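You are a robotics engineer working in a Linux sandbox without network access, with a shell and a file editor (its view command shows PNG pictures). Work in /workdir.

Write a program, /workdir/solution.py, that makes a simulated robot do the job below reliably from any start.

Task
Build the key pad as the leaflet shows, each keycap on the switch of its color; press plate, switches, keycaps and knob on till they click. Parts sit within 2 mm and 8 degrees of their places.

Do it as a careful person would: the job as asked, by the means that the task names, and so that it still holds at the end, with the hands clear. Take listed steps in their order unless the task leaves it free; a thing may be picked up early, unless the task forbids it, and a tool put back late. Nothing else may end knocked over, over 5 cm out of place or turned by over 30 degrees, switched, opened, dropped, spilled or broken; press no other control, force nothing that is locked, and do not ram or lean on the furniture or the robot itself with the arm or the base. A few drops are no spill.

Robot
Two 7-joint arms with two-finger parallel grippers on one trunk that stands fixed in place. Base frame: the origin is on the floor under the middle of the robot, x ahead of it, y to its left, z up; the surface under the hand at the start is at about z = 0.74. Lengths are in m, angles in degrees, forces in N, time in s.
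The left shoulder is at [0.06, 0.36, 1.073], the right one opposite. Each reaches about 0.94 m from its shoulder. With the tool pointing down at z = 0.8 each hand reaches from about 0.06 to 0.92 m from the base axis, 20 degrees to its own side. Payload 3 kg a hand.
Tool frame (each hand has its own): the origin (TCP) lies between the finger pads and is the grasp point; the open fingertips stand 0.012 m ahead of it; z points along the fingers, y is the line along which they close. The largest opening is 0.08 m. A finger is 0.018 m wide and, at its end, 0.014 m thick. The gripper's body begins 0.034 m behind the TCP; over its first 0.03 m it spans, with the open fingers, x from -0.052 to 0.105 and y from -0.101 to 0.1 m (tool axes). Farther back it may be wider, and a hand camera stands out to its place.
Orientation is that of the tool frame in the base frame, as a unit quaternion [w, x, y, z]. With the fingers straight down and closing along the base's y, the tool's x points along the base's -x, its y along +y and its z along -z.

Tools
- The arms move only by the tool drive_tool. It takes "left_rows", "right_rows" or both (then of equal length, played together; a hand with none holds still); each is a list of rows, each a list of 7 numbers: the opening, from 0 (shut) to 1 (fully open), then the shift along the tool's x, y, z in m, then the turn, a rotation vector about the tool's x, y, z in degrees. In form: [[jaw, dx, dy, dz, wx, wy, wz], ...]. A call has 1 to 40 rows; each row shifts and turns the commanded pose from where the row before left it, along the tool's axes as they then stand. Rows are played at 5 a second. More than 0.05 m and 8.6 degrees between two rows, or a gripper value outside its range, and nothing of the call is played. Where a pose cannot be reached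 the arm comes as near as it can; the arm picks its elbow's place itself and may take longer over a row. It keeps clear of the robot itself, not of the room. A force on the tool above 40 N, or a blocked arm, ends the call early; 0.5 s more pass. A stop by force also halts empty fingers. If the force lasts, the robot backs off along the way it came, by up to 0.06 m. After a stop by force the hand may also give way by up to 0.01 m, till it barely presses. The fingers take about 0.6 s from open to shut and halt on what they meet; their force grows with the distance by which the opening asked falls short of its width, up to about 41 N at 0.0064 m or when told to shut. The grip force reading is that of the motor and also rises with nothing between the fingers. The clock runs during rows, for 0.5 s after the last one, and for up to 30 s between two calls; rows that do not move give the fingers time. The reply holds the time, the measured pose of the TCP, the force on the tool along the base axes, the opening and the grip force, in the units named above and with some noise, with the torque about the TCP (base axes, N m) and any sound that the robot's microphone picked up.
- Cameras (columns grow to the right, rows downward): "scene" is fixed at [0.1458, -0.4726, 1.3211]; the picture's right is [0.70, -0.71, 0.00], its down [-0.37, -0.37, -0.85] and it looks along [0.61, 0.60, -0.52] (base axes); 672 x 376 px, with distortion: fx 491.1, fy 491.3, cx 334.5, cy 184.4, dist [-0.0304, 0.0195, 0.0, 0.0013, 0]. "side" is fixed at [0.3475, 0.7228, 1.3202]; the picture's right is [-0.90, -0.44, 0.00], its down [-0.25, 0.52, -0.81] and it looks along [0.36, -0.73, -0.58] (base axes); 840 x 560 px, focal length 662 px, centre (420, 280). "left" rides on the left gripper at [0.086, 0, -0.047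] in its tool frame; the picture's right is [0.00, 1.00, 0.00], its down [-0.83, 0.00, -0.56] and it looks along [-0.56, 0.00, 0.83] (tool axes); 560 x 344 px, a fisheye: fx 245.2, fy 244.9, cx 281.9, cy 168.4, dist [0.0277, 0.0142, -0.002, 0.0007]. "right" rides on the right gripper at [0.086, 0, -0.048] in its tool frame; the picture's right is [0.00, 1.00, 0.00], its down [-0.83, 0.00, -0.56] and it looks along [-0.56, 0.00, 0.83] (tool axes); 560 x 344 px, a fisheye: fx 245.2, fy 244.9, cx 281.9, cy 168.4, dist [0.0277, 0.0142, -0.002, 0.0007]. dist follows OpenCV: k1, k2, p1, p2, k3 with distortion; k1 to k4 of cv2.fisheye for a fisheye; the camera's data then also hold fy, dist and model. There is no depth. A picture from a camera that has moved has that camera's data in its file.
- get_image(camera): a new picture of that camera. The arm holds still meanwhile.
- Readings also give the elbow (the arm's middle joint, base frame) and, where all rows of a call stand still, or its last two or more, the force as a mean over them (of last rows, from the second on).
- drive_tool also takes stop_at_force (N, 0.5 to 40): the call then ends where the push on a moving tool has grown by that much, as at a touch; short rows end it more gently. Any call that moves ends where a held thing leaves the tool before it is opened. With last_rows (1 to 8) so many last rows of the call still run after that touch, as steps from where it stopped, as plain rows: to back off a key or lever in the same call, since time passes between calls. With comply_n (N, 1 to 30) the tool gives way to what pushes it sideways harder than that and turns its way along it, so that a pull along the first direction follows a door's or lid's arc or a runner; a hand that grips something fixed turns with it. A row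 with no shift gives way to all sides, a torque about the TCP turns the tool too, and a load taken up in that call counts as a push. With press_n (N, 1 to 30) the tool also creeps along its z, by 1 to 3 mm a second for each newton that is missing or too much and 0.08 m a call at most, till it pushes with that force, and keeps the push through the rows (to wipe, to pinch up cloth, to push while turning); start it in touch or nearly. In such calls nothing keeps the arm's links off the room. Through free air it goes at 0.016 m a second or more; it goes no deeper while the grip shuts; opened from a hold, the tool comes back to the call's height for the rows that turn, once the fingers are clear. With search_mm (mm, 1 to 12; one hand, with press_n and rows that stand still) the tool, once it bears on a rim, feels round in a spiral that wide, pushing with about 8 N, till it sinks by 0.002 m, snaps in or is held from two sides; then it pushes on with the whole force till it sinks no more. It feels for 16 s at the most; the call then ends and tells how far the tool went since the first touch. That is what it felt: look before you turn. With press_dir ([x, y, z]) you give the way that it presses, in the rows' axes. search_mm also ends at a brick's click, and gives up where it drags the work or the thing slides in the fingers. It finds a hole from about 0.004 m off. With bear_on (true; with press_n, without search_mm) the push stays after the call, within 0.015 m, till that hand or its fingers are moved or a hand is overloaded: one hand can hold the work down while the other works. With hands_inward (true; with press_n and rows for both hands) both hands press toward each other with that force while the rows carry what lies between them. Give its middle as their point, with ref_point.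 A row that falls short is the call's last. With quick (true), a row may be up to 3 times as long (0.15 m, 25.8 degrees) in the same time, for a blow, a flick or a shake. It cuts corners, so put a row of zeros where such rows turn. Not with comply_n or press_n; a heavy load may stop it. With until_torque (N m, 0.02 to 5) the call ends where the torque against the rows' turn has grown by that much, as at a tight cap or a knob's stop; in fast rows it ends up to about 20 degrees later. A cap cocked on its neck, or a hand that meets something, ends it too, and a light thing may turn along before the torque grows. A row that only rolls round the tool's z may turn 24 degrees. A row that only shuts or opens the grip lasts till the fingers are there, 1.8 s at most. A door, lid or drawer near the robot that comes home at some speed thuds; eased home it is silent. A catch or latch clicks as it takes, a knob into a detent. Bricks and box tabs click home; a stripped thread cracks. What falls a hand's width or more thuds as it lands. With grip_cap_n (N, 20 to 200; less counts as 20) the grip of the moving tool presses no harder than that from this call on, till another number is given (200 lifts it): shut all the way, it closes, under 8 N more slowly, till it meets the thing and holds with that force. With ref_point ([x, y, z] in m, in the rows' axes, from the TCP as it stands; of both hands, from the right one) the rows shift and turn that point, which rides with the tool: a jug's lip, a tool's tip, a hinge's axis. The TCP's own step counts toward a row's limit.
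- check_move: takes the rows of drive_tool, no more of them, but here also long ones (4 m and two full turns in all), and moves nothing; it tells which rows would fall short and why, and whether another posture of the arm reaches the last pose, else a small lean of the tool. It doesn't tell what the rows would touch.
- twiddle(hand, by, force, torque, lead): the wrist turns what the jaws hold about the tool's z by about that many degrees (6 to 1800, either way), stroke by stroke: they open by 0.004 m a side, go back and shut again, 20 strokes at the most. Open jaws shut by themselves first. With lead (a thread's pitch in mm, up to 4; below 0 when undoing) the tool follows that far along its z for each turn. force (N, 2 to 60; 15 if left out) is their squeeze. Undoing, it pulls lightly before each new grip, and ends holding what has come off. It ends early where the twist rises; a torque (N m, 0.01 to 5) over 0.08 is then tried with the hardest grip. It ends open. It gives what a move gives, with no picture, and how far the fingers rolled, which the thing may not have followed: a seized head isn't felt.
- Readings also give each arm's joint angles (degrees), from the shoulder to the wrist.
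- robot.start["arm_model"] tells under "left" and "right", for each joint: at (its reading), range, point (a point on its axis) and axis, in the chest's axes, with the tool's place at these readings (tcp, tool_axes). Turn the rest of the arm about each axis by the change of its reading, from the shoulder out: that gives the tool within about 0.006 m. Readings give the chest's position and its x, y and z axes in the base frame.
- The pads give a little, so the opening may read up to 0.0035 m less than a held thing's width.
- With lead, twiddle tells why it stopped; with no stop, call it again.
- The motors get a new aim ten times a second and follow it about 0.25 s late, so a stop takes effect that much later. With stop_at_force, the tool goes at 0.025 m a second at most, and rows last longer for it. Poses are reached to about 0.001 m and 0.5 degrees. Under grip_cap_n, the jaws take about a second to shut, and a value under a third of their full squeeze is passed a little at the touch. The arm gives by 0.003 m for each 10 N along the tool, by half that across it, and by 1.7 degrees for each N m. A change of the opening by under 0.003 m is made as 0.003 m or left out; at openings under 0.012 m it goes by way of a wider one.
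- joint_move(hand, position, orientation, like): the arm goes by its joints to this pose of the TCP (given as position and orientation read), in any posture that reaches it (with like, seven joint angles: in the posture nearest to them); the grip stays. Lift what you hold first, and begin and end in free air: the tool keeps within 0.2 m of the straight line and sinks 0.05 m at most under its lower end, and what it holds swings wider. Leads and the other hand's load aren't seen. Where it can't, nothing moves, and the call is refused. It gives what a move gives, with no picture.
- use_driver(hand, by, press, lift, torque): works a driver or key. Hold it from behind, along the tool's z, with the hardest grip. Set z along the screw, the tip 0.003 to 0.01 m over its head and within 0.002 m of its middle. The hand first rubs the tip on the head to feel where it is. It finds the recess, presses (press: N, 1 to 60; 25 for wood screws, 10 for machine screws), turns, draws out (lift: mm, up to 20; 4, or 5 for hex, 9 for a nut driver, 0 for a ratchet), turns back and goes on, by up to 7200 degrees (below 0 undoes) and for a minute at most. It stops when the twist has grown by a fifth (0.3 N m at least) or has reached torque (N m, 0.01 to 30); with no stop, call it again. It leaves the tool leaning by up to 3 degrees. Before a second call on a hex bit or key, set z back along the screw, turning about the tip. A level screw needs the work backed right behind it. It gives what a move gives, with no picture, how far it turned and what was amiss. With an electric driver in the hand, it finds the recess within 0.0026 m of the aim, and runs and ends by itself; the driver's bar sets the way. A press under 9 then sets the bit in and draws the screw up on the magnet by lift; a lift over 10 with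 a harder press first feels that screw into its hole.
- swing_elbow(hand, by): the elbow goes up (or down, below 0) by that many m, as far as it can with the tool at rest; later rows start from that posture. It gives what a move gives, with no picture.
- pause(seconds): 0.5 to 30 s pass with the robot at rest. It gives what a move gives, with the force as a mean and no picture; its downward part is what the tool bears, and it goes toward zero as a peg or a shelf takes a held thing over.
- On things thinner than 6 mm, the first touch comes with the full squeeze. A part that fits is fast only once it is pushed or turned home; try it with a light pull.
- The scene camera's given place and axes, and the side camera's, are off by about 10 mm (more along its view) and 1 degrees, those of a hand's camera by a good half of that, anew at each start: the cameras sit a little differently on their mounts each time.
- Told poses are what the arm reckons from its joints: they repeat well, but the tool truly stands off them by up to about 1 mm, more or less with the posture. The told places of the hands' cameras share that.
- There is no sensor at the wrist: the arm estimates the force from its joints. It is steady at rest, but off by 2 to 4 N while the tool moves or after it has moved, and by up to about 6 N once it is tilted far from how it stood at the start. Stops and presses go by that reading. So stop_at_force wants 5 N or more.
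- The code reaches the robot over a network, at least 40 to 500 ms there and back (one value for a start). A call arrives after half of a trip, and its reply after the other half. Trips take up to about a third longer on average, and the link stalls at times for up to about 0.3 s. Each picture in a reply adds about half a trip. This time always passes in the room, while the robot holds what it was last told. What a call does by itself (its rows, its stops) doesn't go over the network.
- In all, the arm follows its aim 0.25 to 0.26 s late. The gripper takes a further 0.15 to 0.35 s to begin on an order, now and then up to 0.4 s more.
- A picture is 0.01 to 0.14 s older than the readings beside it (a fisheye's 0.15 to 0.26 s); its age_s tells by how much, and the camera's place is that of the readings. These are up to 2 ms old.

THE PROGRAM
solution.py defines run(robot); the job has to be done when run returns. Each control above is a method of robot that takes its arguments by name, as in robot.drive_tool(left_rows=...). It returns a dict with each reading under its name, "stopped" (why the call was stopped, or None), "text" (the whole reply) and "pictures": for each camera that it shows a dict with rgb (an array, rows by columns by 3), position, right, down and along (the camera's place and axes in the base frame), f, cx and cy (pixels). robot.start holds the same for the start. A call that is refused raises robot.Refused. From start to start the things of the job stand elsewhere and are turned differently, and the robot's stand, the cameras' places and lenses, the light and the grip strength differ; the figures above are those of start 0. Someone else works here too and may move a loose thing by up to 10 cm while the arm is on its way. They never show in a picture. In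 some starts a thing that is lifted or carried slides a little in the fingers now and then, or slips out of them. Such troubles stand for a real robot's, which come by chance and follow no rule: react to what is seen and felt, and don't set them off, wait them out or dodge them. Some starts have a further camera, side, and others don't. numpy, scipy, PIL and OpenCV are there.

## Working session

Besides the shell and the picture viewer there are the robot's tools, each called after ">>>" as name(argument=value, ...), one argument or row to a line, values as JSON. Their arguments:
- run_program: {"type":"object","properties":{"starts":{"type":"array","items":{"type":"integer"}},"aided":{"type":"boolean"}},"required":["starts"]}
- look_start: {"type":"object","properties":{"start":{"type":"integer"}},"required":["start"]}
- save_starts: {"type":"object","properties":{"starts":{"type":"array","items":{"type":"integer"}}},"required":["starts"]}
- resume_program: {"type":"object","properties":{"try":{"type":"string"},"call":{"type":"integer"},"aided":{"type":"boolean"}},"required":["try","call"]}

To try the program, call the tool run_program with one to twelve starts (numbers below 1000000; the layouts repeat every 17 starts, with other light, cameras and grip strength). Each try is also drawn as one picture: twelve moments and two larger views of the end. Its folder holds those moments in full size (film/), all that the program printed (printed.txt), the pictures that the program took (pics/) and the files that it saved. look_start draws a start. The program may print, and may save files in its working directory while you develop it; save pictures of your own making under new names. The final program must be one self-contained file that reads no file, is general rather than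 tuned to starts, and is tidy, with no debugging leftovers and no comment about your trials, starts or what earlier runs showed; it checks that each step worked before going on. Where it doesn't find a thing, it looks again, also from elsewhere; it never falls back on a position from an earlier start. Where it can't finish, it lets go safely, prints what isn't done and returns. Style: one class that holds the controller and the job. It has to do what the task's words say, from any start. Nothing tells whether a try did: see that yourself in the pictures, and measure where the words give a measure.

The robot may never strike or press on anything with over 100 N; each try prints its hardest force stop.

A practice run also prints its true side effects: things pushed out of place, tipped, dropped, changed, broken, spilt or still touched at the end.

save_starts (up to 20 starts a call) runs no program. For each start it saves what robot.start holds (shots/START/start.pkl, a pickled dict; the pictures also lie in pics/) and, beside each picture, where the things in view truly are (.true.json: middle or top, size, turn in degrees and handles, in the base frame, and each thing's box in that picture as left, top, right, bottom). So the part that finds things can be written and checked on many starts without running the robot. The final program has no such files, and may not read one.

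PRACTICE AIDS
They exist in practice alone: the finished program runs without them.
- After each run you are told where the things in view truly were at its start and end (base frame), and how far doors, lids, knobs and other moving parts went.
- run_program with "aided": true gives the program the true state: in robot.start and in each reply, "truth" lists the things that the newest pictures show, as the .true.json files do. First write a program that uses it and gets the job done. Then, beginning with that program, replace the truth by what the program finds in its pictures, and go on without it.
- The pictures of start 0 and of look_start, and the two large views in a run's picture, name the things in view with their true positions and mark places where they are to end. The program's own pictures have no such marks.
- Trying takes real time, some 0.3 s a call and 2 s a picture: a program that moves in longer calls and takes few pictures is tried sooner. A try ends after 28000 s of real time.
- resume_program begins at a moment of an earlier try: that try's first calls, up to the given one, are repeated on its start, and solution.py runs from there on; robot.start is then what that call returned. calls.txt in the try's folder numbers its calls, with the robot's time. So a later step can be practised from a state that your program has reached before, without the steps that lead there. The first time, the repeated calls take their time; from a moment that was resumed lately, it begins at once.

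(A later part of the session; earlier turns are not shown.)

View /workdir/v/m0.png

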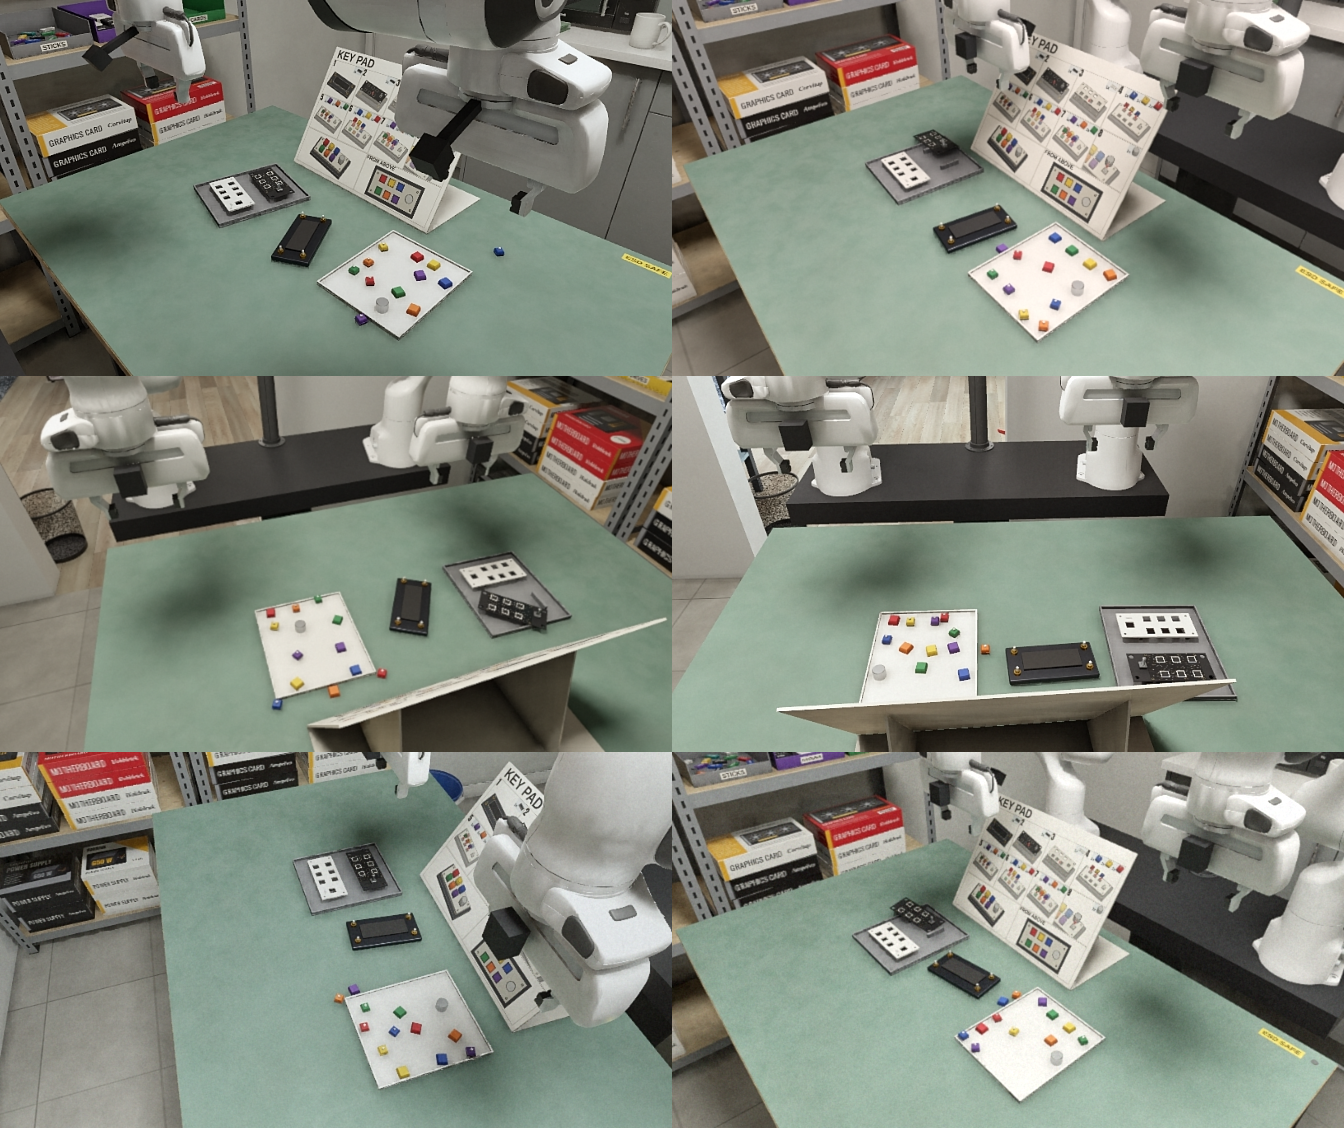

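View /workdir/v/m1.png

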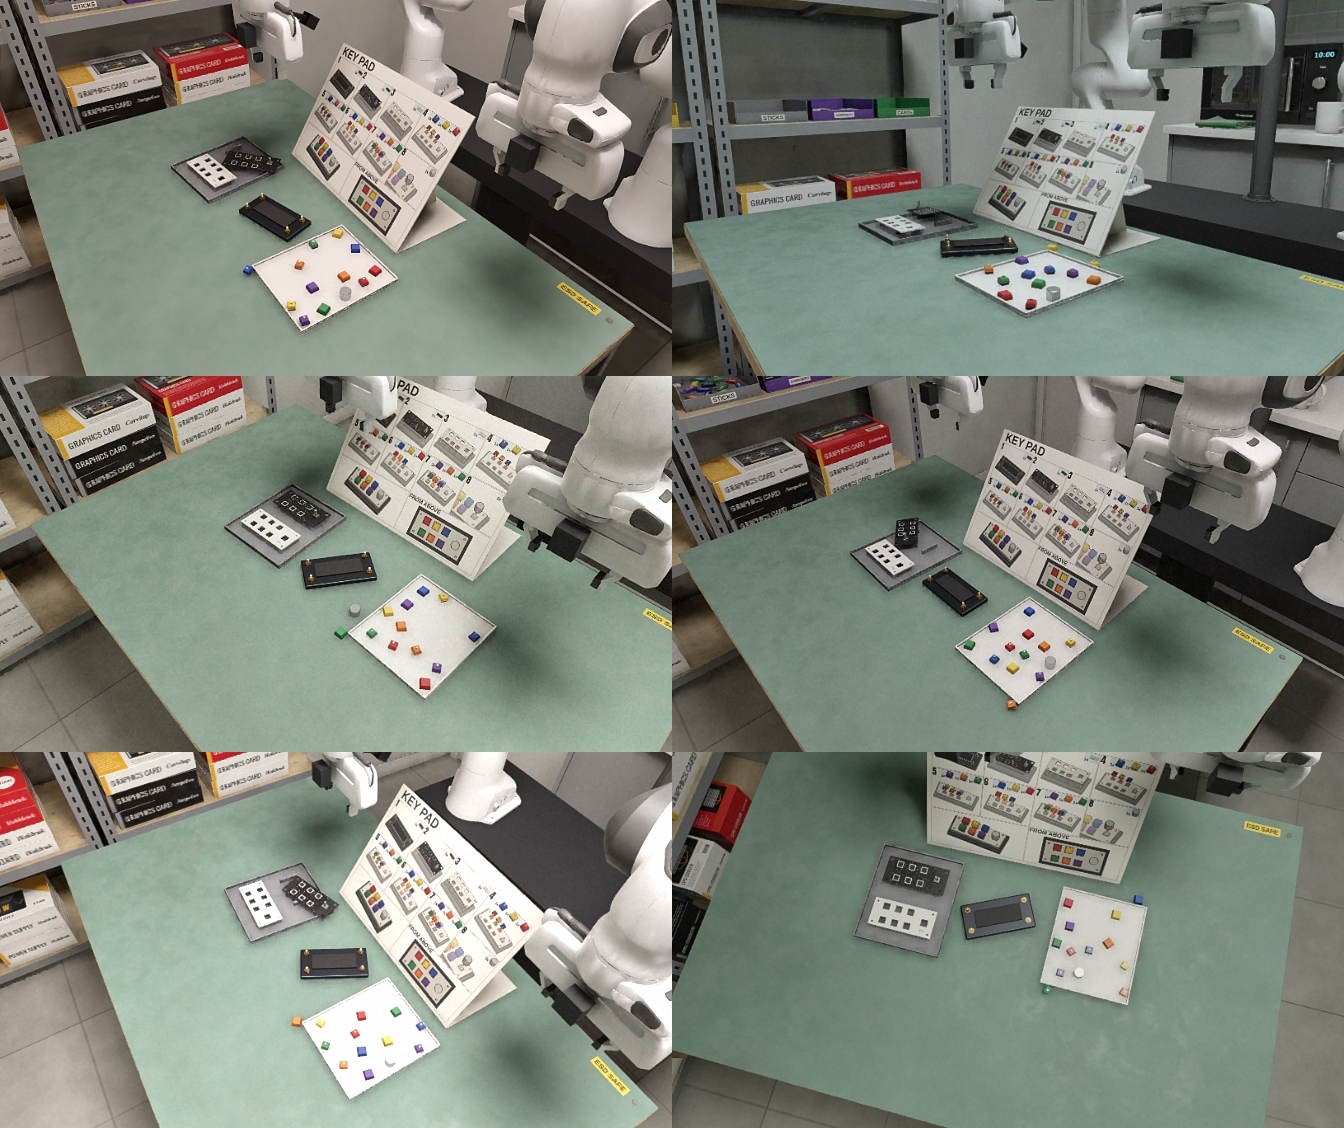

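View /workdir/v/m2.png

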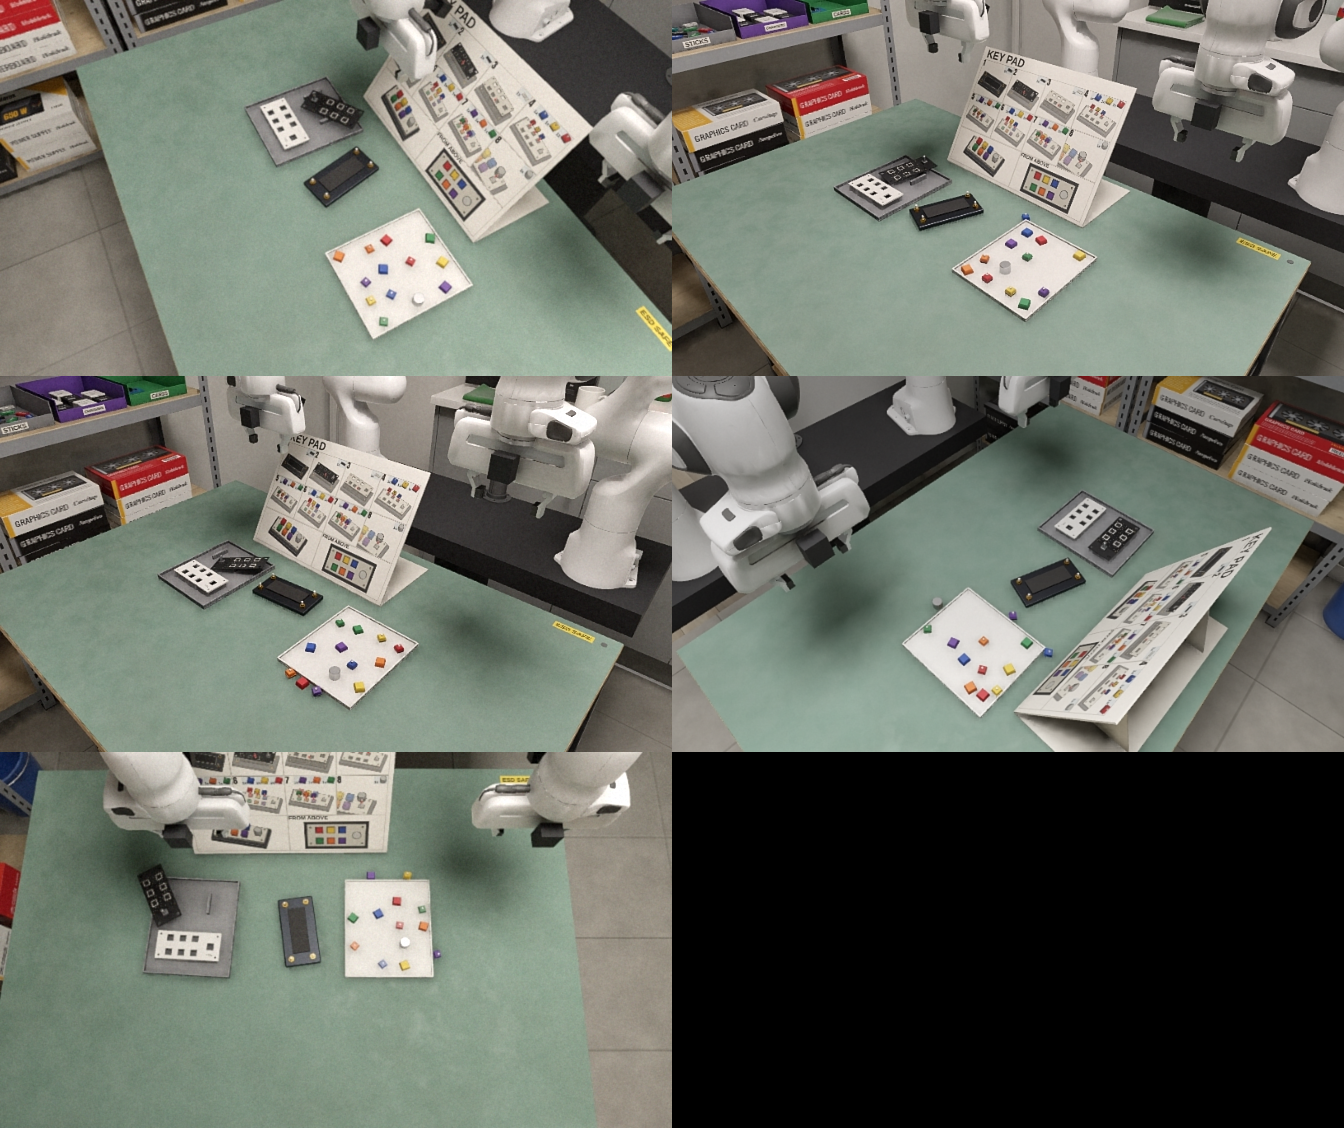

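```bash
cd /workdir; cat > /tmp/m.py <<'E'
import pickle,numpy as np,cv2,json,glob
ims=[];hs=[]
for s in range(17):
    d=pickle.load(open(f'shots/{s}/start.pkl','rb'))
    p=d['pictures']
    print(s,p['side']['position'],p['side']['along'],p['side']['rgb'].shape,p['side']['f'], p['left']['f'],p['left']['cx'],p['right']['dist'])
    ims.append(p['side']['rgb'])
    hs.append(np.hstack([p['right']['rgb'],p['left']['rgb']]))
ims.append(ims[0]*0);hs.append(hs[0]*0)
for k in range(3):
    a=ims[k*6:k*6+6]
    cv2.imwrite(f'v/m{k}.png',np.vstack([np.hstack(a[i*2:i*2+2]) for i in range(3)])[...,::-1])
    cv2.imwrite(f'v/h{k}.png',np.vstack(hs[k*6:k*6+4])[...,::-1])
E
python3 /tmp/m.py
```

```text
0 [0.3475 0.7228 1.3202] [ 0.3565 -0.7323 -0.5802] (560, 840, 3) 661.7 245.2 281.9 [ 0.0277  0.0142 -0.002   0.0007]
1 [ 1.2217 -0.7061  1.3659] [-0.5458  0.6457 -0.5341] (560, 840, 3) 742.5 245.2 281.9 [ 0.0277  0.0142 -0.002   0.0007]
2 [ 0.4178 -0.2295  1.6821] [ 0.219   0.278  -0.9353] (560, 840, 3) 641.8 245.2 281.9 [ 0.0277  0.0142 -0.002   0.0007]
3 [0.384  0.6968 1.362 ] [ 0.2398 -0.728  -0.6422] (560, 840, 3) 699.1 245.2 281.9 [ 0.0277  0.0142 -0.002   0.0007]
4 [ 1.0085 -0.6504  1.4985] [-0.2892  0.6097 -0.738 ] (560, 840, 3) 572.2 245.2 281.9 [ 0.0277  0.0142 -0.002   0.0007]
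5 [ 1.0731 -0.0376  1.7364] [-0.4261  0.0291 -0.9042] (560, 840, 3) 759.5 245.2 281.9 [ 0.0277  0.0142 -0.002   0.0007]
6 [ 1.043  -0.0245  1.7557] [-0.3369  0.0157 -0.9414] (560, 840, 3) 754.3 245.2 281.9 [ 0.0277  0.0142 -0.002   0.0007]
7 [1.2689 0.7018 1.6772] [-0.4635 -0.6049 -0.6474] (560, 840, 3) 769.3 245.2 281.9 [ 0.0277  0.0142 -0.002   0.0007]
8 [ 1.1867 -0.4961  1.4825] [-0.5153  0.4909 -0.7025] (560, 840, 3) 721.3 245.2 281.9 [ 0.0277  0.0142 -0.002   0.0007]
9 [ 0.688  -0.2353  1.8051] [ 0.1227  0.081  -0.9891] (560, 840, 3) 717.3 245.2 281.9 [ 0.0277  0.0142 -0.002   0.0007]
10 [ 1.2539 -0.5988  1.3728] [-0.566   0.6129 -0.5514] (560, 840, 3) 678.3 245.2 281.9 [ 0.0277  0.0142 -0.002   0.0007]
11 [1.1874 0.5441 1.1964] [-0.597  -0.6986 -0.3944] (560, 840, 3) 755.8 245.2 281.9 [ 0.0277  0.0142 -0.002   0.0007]
12 [ 0.6675 -0.195   1.7572] [ 0.0945  0.1411 -0.9855] (560, 840, 3) 717.6 245.2 281.9 [ 0.0277  0.0142 -0.002   0.0007]
13 [ 1.1363 -0.7992  1.3684] [-0.3925  0.7129 -0.5812] (560, 840, 3) 690.9 245.2 281.9 [ 0.0277  0.0142 -0.002   0.0007]
14 [1.051  0.0408 1.7461] [-0.3429 -0.0234 -0.9391] (560, 840, 3) 694.1 245.2 281.9 [ 0.0277  0.0142 -0.002   0.0007]
15 [ 0.4576 -0.0918  1.6731] [ 0.2687  0.1529 -0.951 ] (560, 840, 3) 769.3 245.2 281.9 [ 0.0277  0.0142 -0.002   0.0007]
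16 [1.0746 0.5118 1.328 ] [-0.5047 -0.6707 -0.5436] (560, 840, 3) 769.3 245.2 281.9 [ 0.0277  0.0142 -0.002   0.0007]
```

View /workdir/v/m0.png

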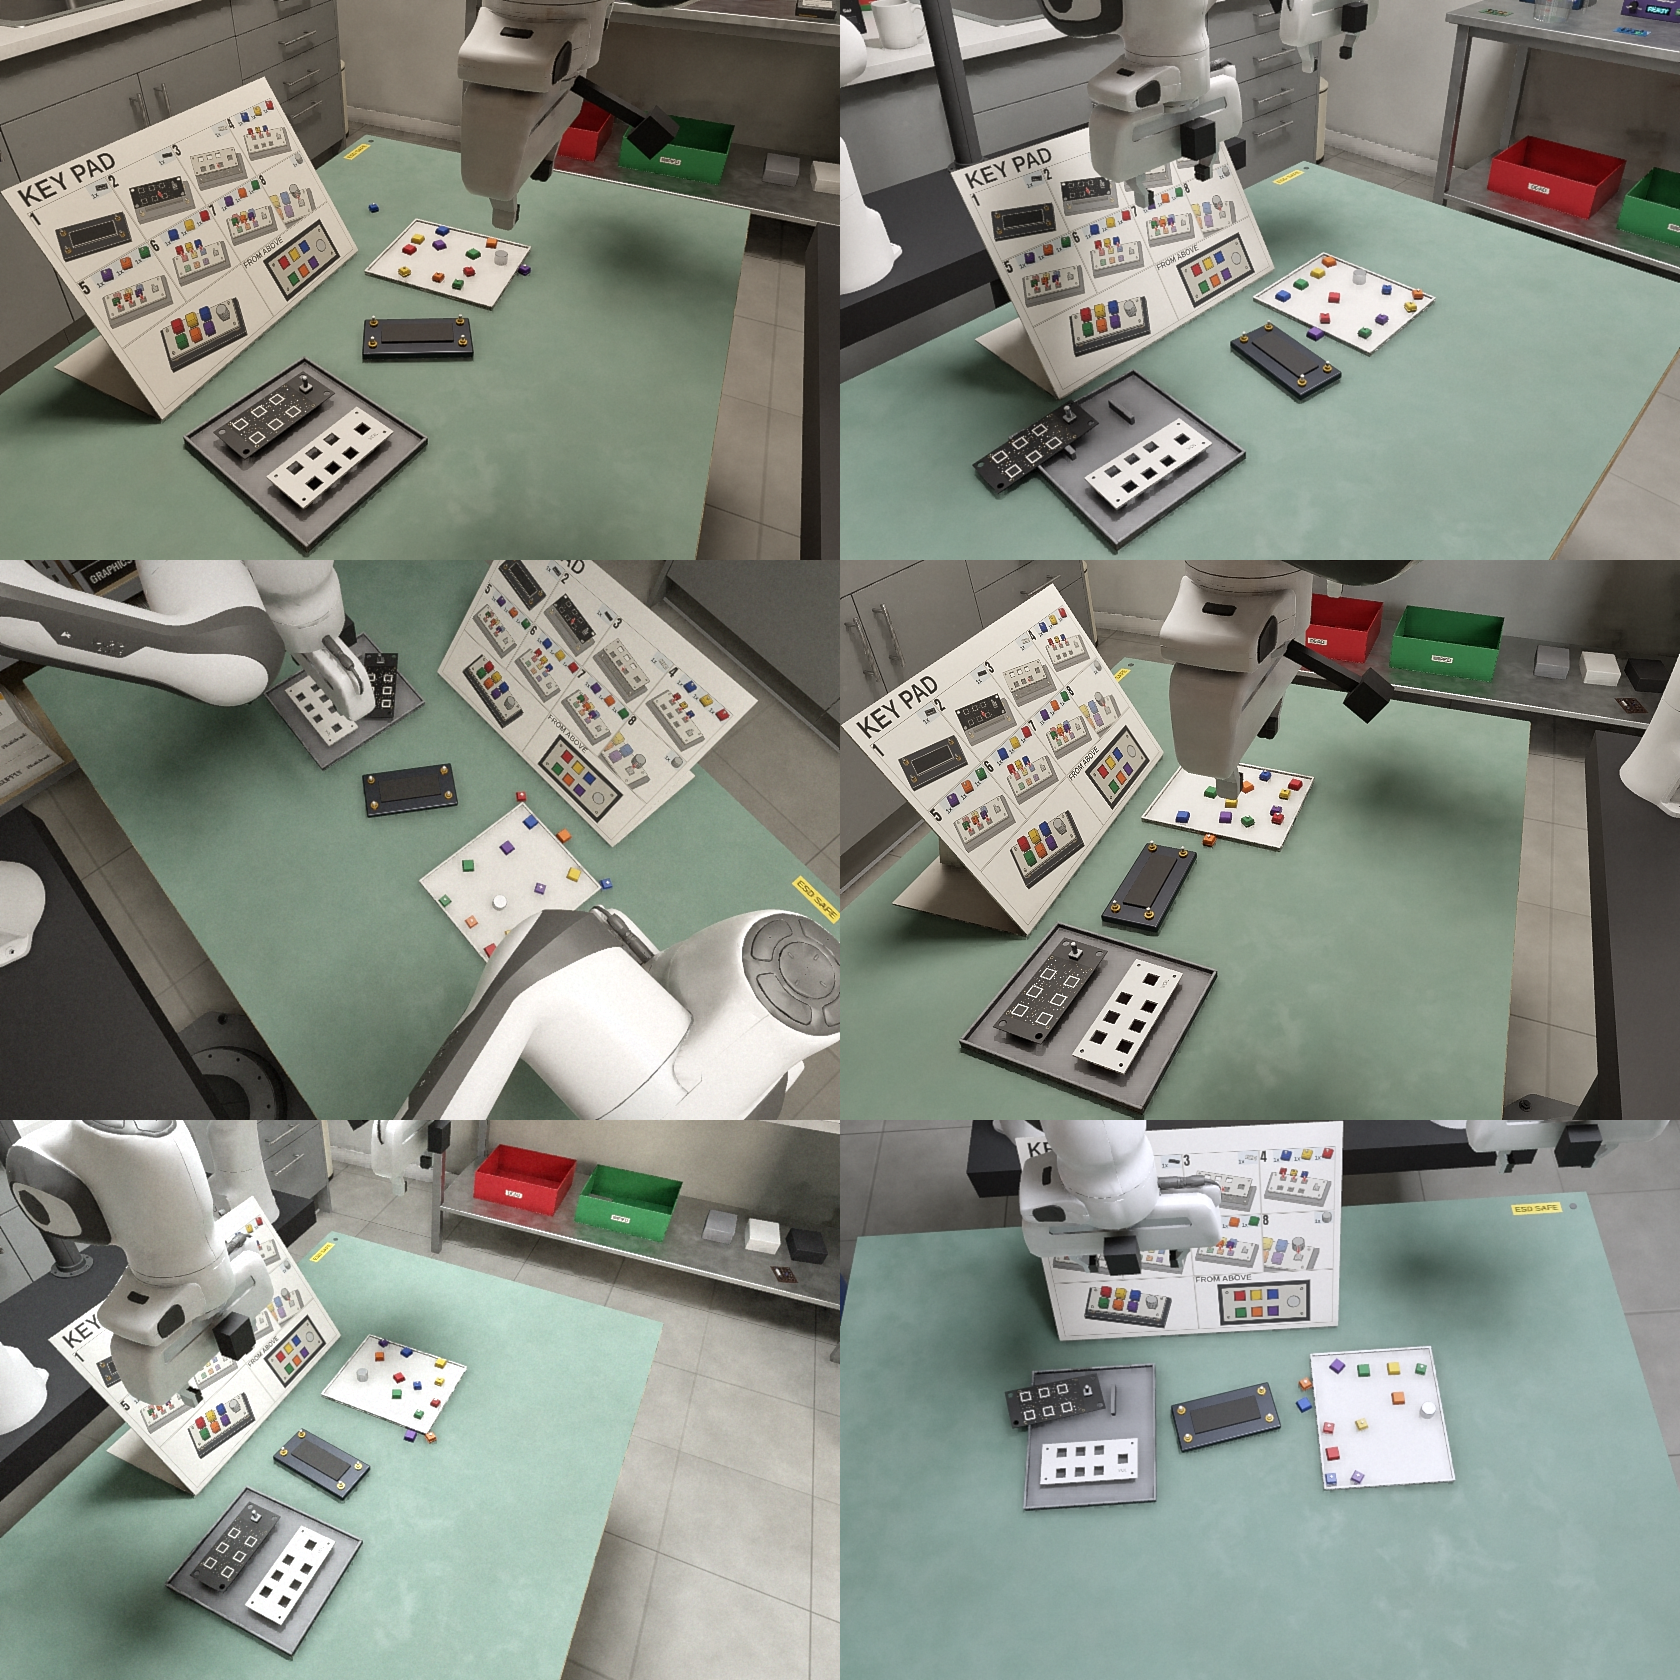

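View /workdir/v/h0.png

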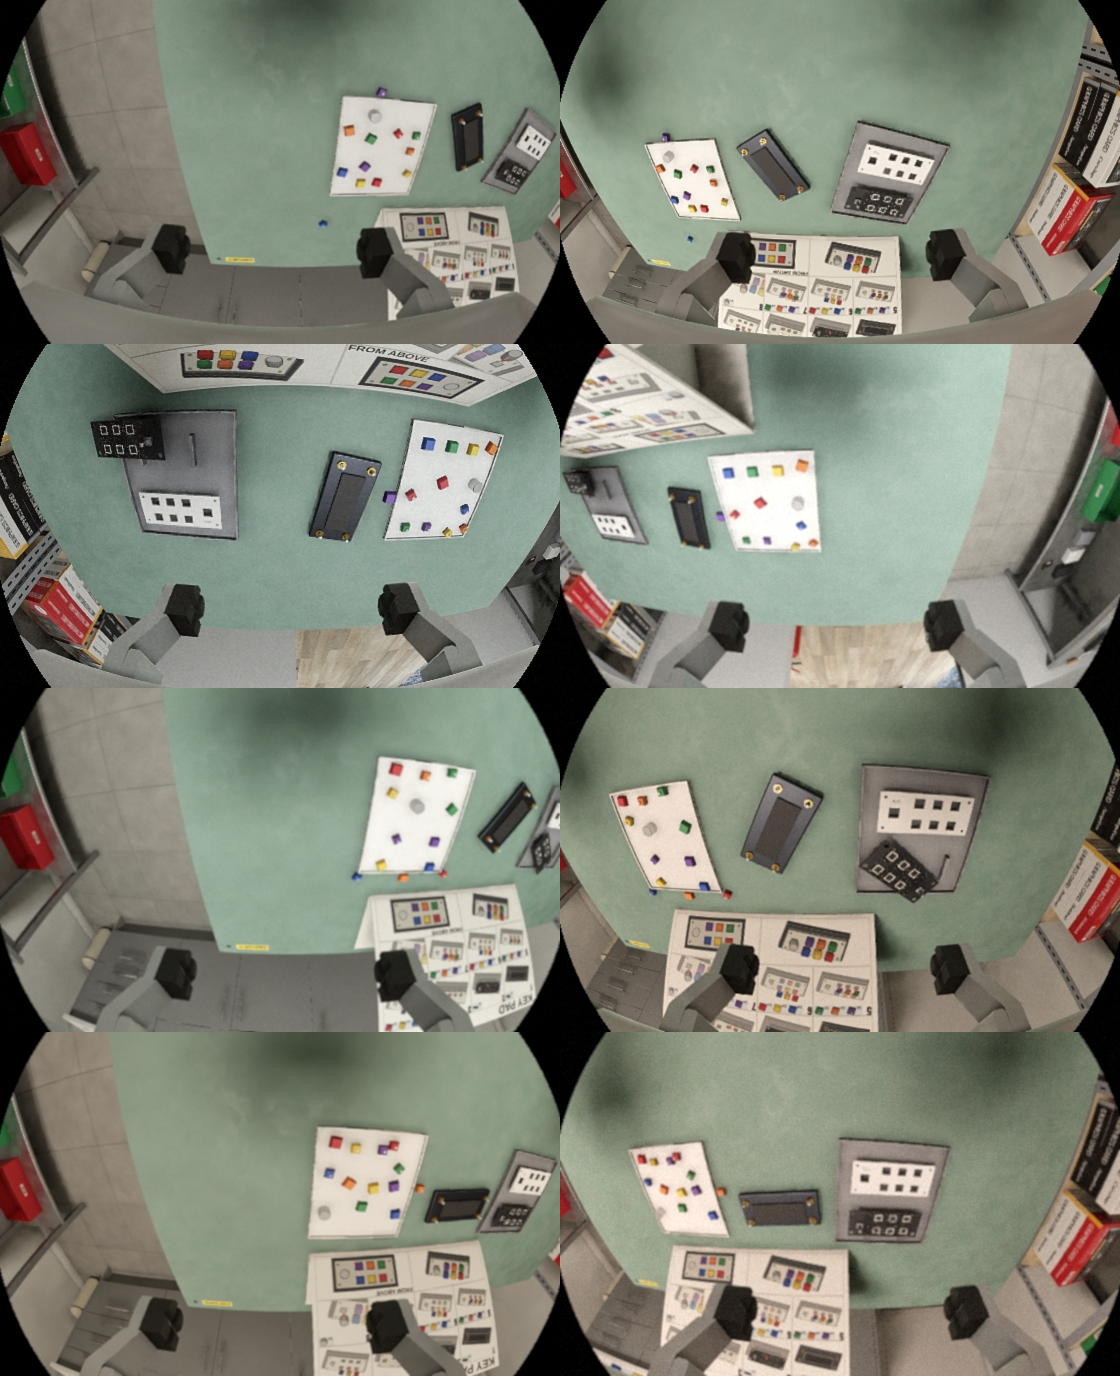

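```bash
cd /workdir; cat > /tmp/m.py <<'E'
import pickle,numpy as np,cv2,json,glob
for s in range(17):
    d=pickle.load(open(f'shots/{s}/start.pkl','rb'))
    p=d['pictures']
    print(s,d['left_orientation'],d['right_orientation'],d['left_joint angles'],d['right_joint angles'],p['left']['position'],p['left']['along'])
    T={}
    for f in glob.glob(f'shots/{s}/pics/*.true.json'):
        for t in json.load(open(f))['things']: T[t['name']]=t
    print('    ',[(T[n]['tilt'],T[n]['foot_top_z']) for n in T if 'pad' in n or 'plate' in n])
d=pickle.load(open(f'shots/5/start.pkl','rb'))
im=d['pictures']['side']['rgb']
cv2.imwrite('v/a.png',cv2.resize(im[0:400,150:650],None,fx=3,fy=3,interpolation=cv2.INTER_CUBIC)[...,::-1])
d=pickle.load(open(f'shots/0/start.pkl','rb'))
im=d['pictures']['side']['rgb']
cv2.imwrite('v/b.png',cv2.resize(im[60:560,0:500],None,fx=3,fy=3,interpolation=cv2.INTER_CUBIC)[...,::-1])
E
python3 /tmp/m.py
```

```text
0 [0.0, 0.001, 1.0, 0.0] [0.0, 0.0, 1.0, 0.0] [9.8, -16.8, 7.2, 137.5, 2.4, 59.2, 15.4] [5.2, -7.8, 3.3, 127.6, 0.5, 60.2, 8.2] [0.4031 0.227  1.1138] [ 5.624e-01  8.000e-04 -8.269e-01]
     [(0, [0.74, 0.769]), (0, [0.756, 0.779]), (0, [0.756, 0.759])]
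1 [0.001, 0.0, 1.0, 0.0] [0.0, 0.0, 1.0, 0.0] [10.3, -2.9, 4.8, 124.1, 0.3, 58.7, 14.9] [14.1, 13.7, 4.9, 111.0, -1.4, 55.4, 19.6] [0.481  0.2229 1.1043] [ 0.563  -0.0009 -0.8264]
     [(0, [0.74, 0.769]), (7, [0.746, 0.784]), (0, [0.756, 0.759])]
2 [0.0, 0.0, 1.0, 0.0] [0.0, -0.001, 1.0, 0.0] [10.2, 6.6, 4.7, 120.6, -0.7, 52.7, 15.2] [5.1, 2.6, -0.6, 119.1, 0.0, 58.3, 4.5] [0.5171 0.2161 1.051 ] [ 5.631e-01 -5.000e-04 -8.264e-01]
     [(0, [0.74, 0.769]), (4, [0.751, 0.783]), (0, [0.756, 0.759])]
3 [0.0, -0.001, 1.0, 0.0] [0.0, -0.001, 1.0, 0.0] [7.7, -7.0, 6.8, 128.9, 1.0, 58.0, 14.0] [6.7, -1.4, 6.5, 124.4, 0.2, 56.9, 13.0] [0.4593 0.2328 1.1035] [ 0.5617  0.001  -0.8273]
     [(0, [0.74, 0.769]), (0, [0.756, 0.779]), (0, [0.756, 0.759])]
4 [0.0, 0.001, 1.0, 0.0] [0.0, 0.0, 1.0, 0.0] [18.8, 13.4, 4.5, 98.9, -1.1, 67.8, 23.5] [4.1, 1.5, -0.6, 121.0, 0.1, 57.4, 3.5] [0.5519 0.1162 1.1328] [ 0.5618 -0.0019 -0.8273]
     [(0, [0.74, 0.769]), (0, [0.756, 0.779]), (0, [0.756, 0.759])]
5 [0.0, 0.0, 1.0, 0.0] [0.0, 0.0, 1.0, 0.0] [2.4, -17.3, 3.7, 135.5, 1.3, 61.8, 5.3] [16.5, 3.2, 4.8, 118.4, -0.3, 58.3, 21.5] [0.4227 0.3103 1.1308] [ 0.5622 -0.0013 -0.827 ]
     [(0, [0.74, 0.769]), (10, [0.744, 0.792]), (0, [0.756, 0.759])]
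6 [0.0, 0.002, 1.0, 0.001] [0.0, 0.0, 1.0, 0.0] [0.0, -12.3, 4.5, 141.0, 1.1, 51.3, 3.5] [13.4, 14.4, 4.2, 102.7, -1.2, 63.0, 18.0] [0.4244 0.3241 1.0639] [ 0.5609 -0.     -0.8279]
     [(0, [0.74, 0.769]), (4, [0.751, 0.784]), (0, [0.756, 0.759])]
7 [0.0, 0.0, 1.0, 0.0] [0.0, 0.001, 1.0, 0.0] [8.3, 2.0, 5.8, 120.4, -0.2, 57.6, 14.2] [11.6, 10.8, 4.4, 105.9, -0.9, 63.4, 16.4] [0.5086 0.2263 1.0902] [ 5.623e-01  2.000e-04 -8.268e-01]
     [(0, [0.74, 0.769]), (7, [0.744, 0.785]), (0, [0.756, 0.759])]
8 [0.0, 0.0, 1.0, 0.0] [0.0, 0.001, 1.0, 0.0] [11.0, 8.3, 4.8, 115.1, -0.8, 56.6, 16.2] [7.3, -1.5, 4.5, 127.8, 0.2, 53.7, 11.8] [0.533  0.2037 1.0719] [ 5.621e-01 -8.000e-04 -8.271e-01]
     [(0, [0.74, 0.769]), (0, [0.756, 0.779]), (0, [0.756, 0.759])]
9 [0.0, 0.0, 1.0, 0.0] [0.0, 0.0, 1.0, 0.0] [12.8, 1.2, 5.7, 115.5, -0.2, 63.3, 18.7] [-1.6, -3.1, 0.1, 122.9, 0.0, 60.2, -1.5] [0.5021 0.1834 1.1289] [ 0.5625  0.0013 -0.8268]
     [(0, [0.74, 0.769]), (7, [0.747, 0.786]), (0, [0.756, 0.759])]
10 [0.0, 0.0, 1.0, 0.0] [0.001, 0.0, 1.0, 0.0] [0.4, -5.9, 3.4, 125.9, 0.4, 59.9, 3.6] [5.7, -1.3, 5.5, 125.8, 0.1, 55.4, 11.2] [0.4849 0.3244 1.1151] [ 0.5638 -0.001  -0.826 ]
     [(0, [0.74, 0.769]), (4, [0.751, 0.784]), (0, [0.756, 0.759])]
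11 [0.0, 0.0, 1.0, 0.0] [0.0, 0.0, 1.0, 0.0] [17.7, -10.0, 5.8, 127.3, 1.1, 62.6, 23.0] [11.5, -5.9, 5.5, 123.3, 0.6, 62.5, 16.6] [0.4259 0.1606 1.1353] [ 0.5617 -0.0017 -0.8273]
     [(0, [0.74, 0.769]), (0, [0.756, 0.779]), (0, [0.756, 0.759])]
12 [0.0, 0.0, 1.0, 0.0] [0.0, -0.001, 1.0, 0.0] [5.8, -17.5, 8.1, 140.8, 2.9, 56.5, 12.0] [15.1, 10.6, 5.4, 112.7, -1.1, 56.8, 21.0] [0.3998 0.2524 1.0963] [ 5.618e-01 -8.000e-04 -8.273e-01]
     [(0, [0.74, 0.769]), (0, [0.756, 0.779]), (0, [0.756, 0.759])]
13 [0.0, 0.001, 1.0, 0.0] [0.0, 0.0, 1.0, 0.0] [13.9, -6.3, 4.8, 137.3, 0.7, 49.0, 18.1] [4.6, 3.0, 2.2, 115.1, -0.1, 61.9, 6.9] [0.4285 0.2059 1.0469] [ 0.5638 -0.0017 -0.8259]
     [(0, [0.74, 0.769]), (4, [0.752, 0.779]), (0, [0.756, 0.759])]
14 [0.001, 0.001, 1.0, 0.0] [-0.001, 0.001, 1.0, -0.001] [2.4, -13.2, 6.2, 131.2, 1.6, 61.8, 7.5] [7.8, -9.1, 5.7, 132.6, 1.0, 56.6, 12.9] [0.4435 0.2874 1.1315] [ 5.626e-01 -2.000e-04 -8.267e-01]
     [(0, [0.74, 0.769]), (10, [0.744, 0.791]), (0, [0.756, 0.759])]
15 [0.0, 0.0, 1.0, 0.0] [-0.001, 0.0, 1.0, 0.0] [5.6, -6.3, 6.4, 132.7, 0.9, 53.6, 11.4] [8.6, -5.6, 5.3, 135.3, 0.7, 50.3, 13.5] [0.4557 0.2573 1.0751] [ 5.611e-01 -6.000e-04 -8.277e-01]
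     [(0, [0.74, 0.769]), (0, [0.756, 0.779]), (0, [0.756, 0.759])]
16 [0.0, 0.0, 1.0, 0.0] [0.0, 0.0, 1.0, -0.001] [8.2, -0.8, 4.8, 126.7, 0.1, 54.1, 12.9] [4.4, -2.0, 2.7, 130.7, 0.1, 51.3, 7.0] [0.489  0.2428 1.0674] [ 0.5628 -0.0012 -0.8267]
     [(0, [0.74, 0.769]), (7, [0.747, 0.783]), (0, [0.756, 0.759])]
```

View /workdir/v/b.png

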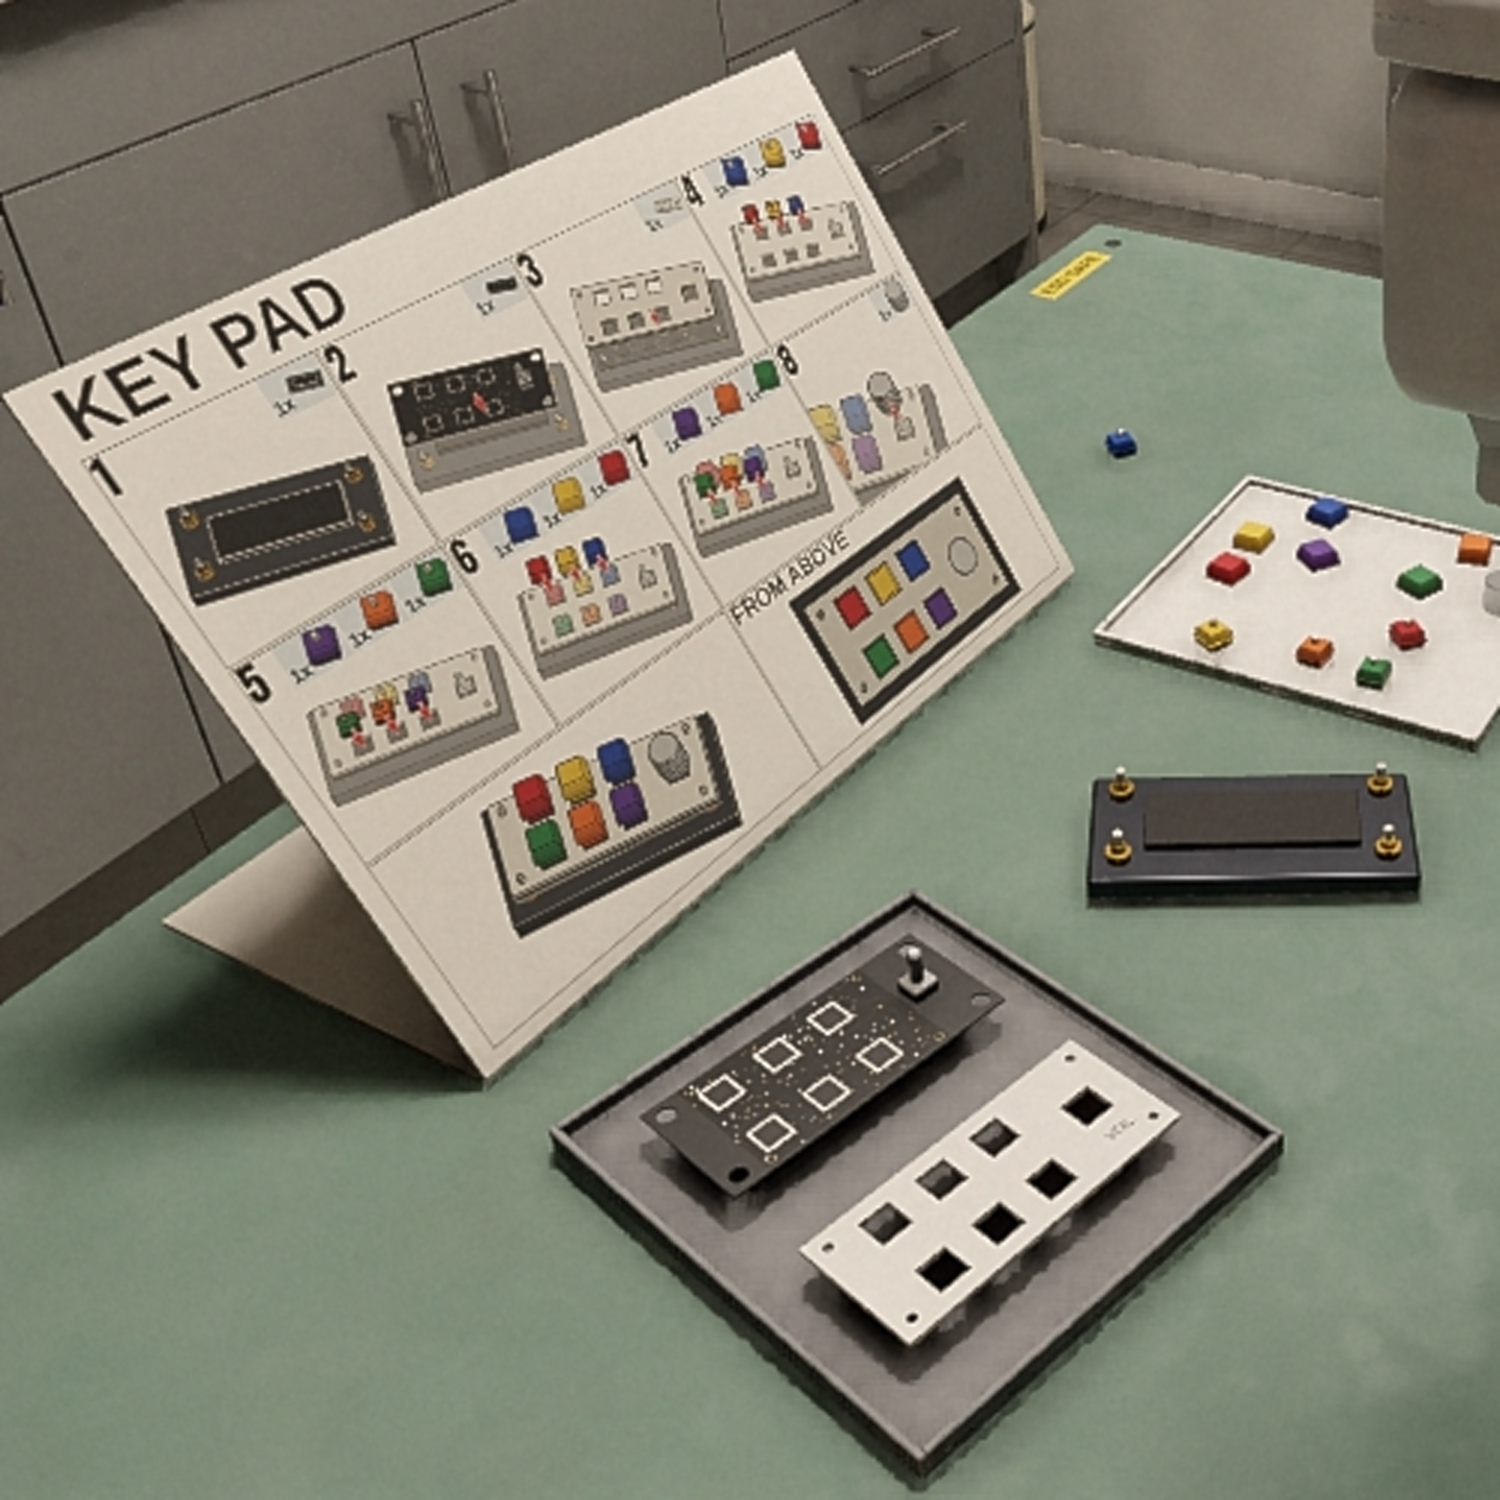

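>>> look_start(
  start=1,
)

```text
t: 0.0
left_position: [0.5675, 0.2224, 1.0569]
left_orientation: [0.001, 0.0, 1.0, 0.0]
left_ft_force: [0.0, 0.0, 0.0]
left_ft_torque: [0.0, 0.0, 0.0]
left_gripper_width: 0.0799
left_gripper_force: 0.1
left_joint angles: [10.3, -2.9, 4.8, 124.1, 0.3, 58.7, 14.9]
left_elbow: [0.124, 0.341, 1.393]
right_position: [0.6335, -0.1666, 1.0031]
right_orientation: [0.0, 0.0, 1.0, 0.0]
right_ft_force: [0.0, 0.0, 0.0]
right_ft_torque: [0.0, 0.0, 0.0]
right_gripper_width: 0.0799
right_gripper_force: 0.1
right_joint angles: [14.1, 13.7, 4.9, 111.0, -1.4, 55.4, 19.6]
right_elbow: [0.2081, -0.316, 1.3609]
chest position: [-0.0001, 0.0001, 1.073]
chest axes: [[1.0, -0.0002, 0.0], [0.0002, 1.0, 0.0], [0.0, 0.0, 1.0]]
pictures: runs/002_start1/pics/000_scene.png, runs/002_start1/pics/000_right.png, runs/002_start1/pics/000_left.png, runs/002_start1/pics/000_side.png
```

View /workdir/runs/002_start1/pics/000_side.png

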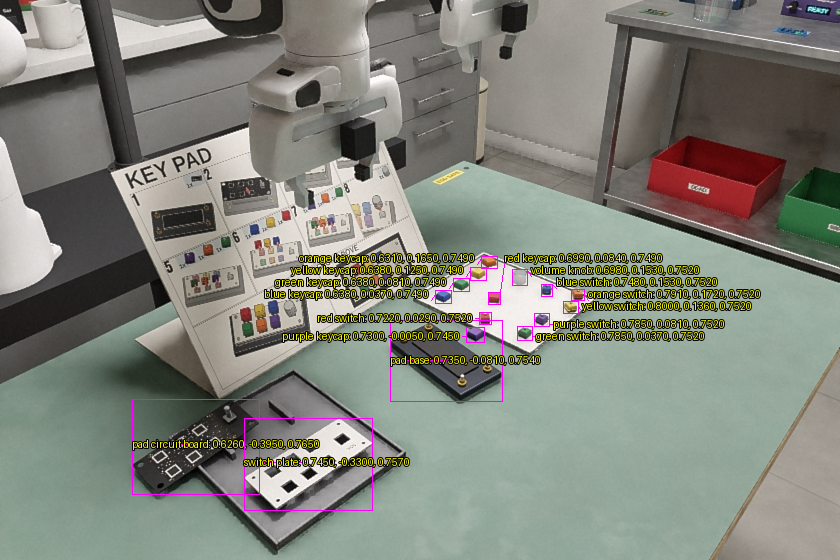

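View /workdir/v/a.png

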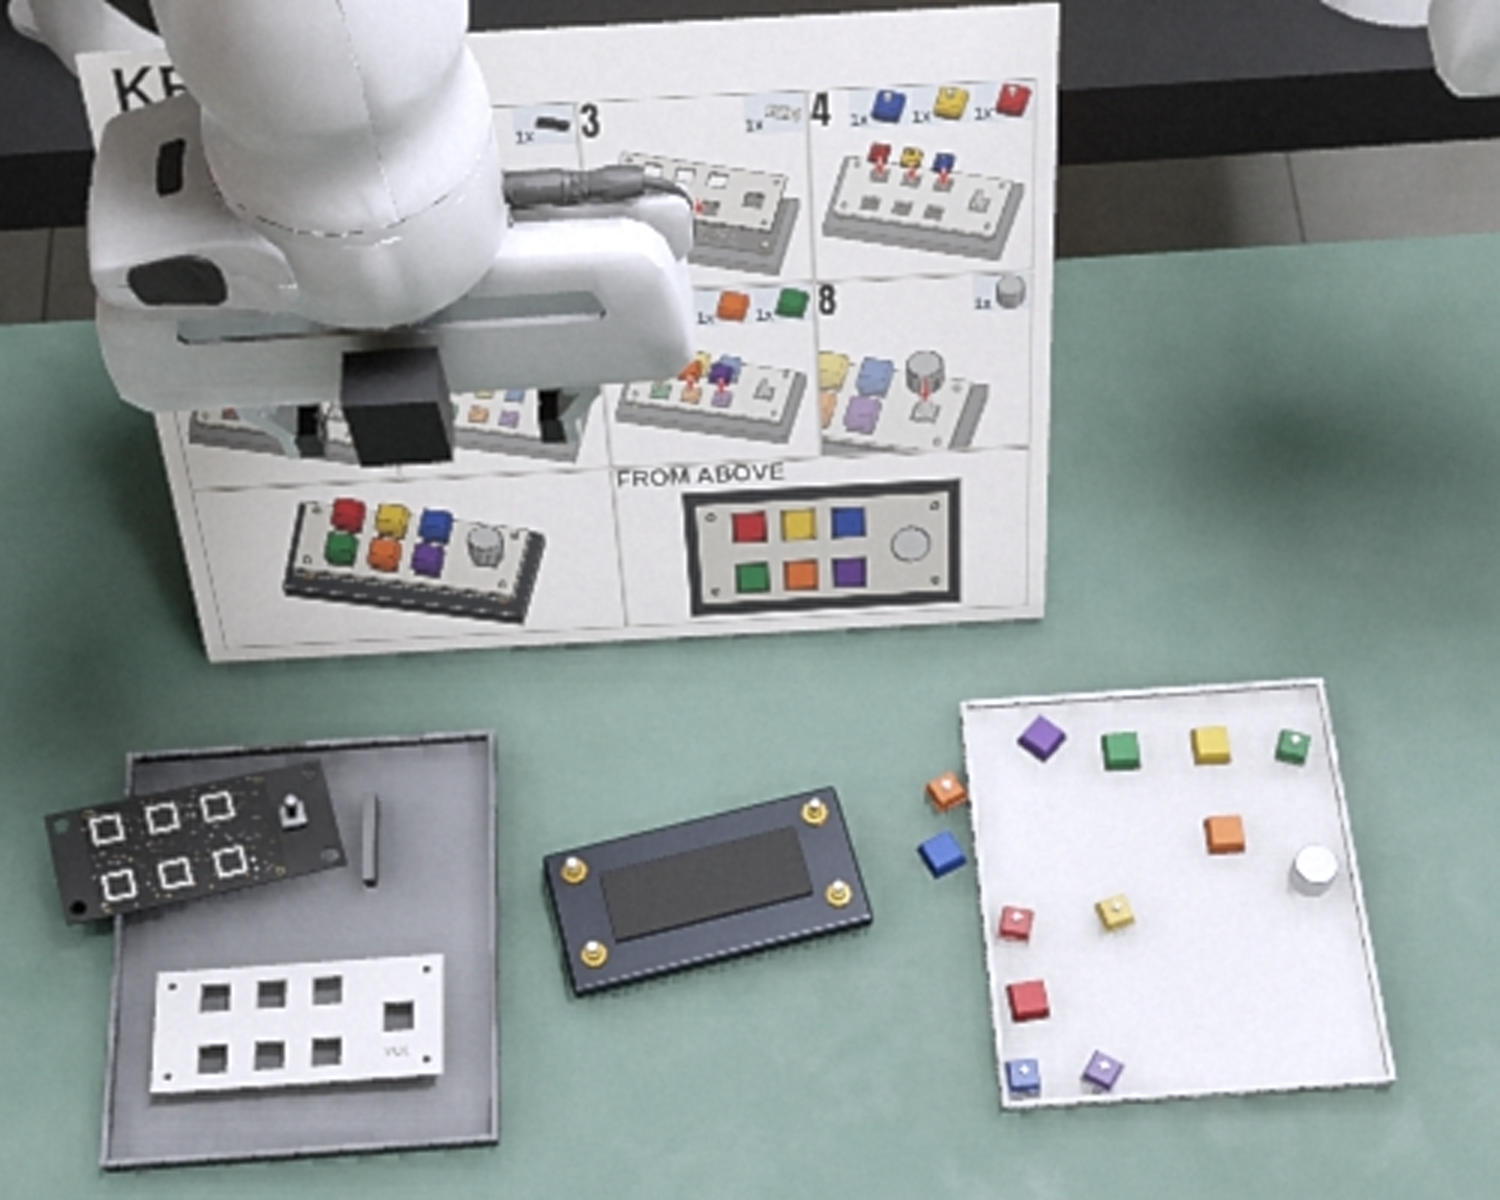

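```bash
cd /workdir; cat > /tmp/m.py <<'E'
import pickle,numpy as np,cv2,json,glob
def crop(s,c,x,y,w,h,k):
    im=pickle.load(open(f'shots/{s}/start.pkl','rb'))['pictures'][c]['rgb']
    return cv2.resize(im[y:y+h,x:x+w],None,fx=k,fy=k,interpolation=cv2.INTER_CUBIC)[...,::-1]
cv2.imwrite('v/a.png',np.vstack([np.hstack([crop(1,'side',230,0,320,230,2),crop(4,'side',0,50,320,230,2)]),np.hstack([crop(3,'scene',20,0,320,230,2),crop(0,'side',420,0,320,230,2)])]))
E
python3 /tmp/m.py
```

```text
(no output)
```

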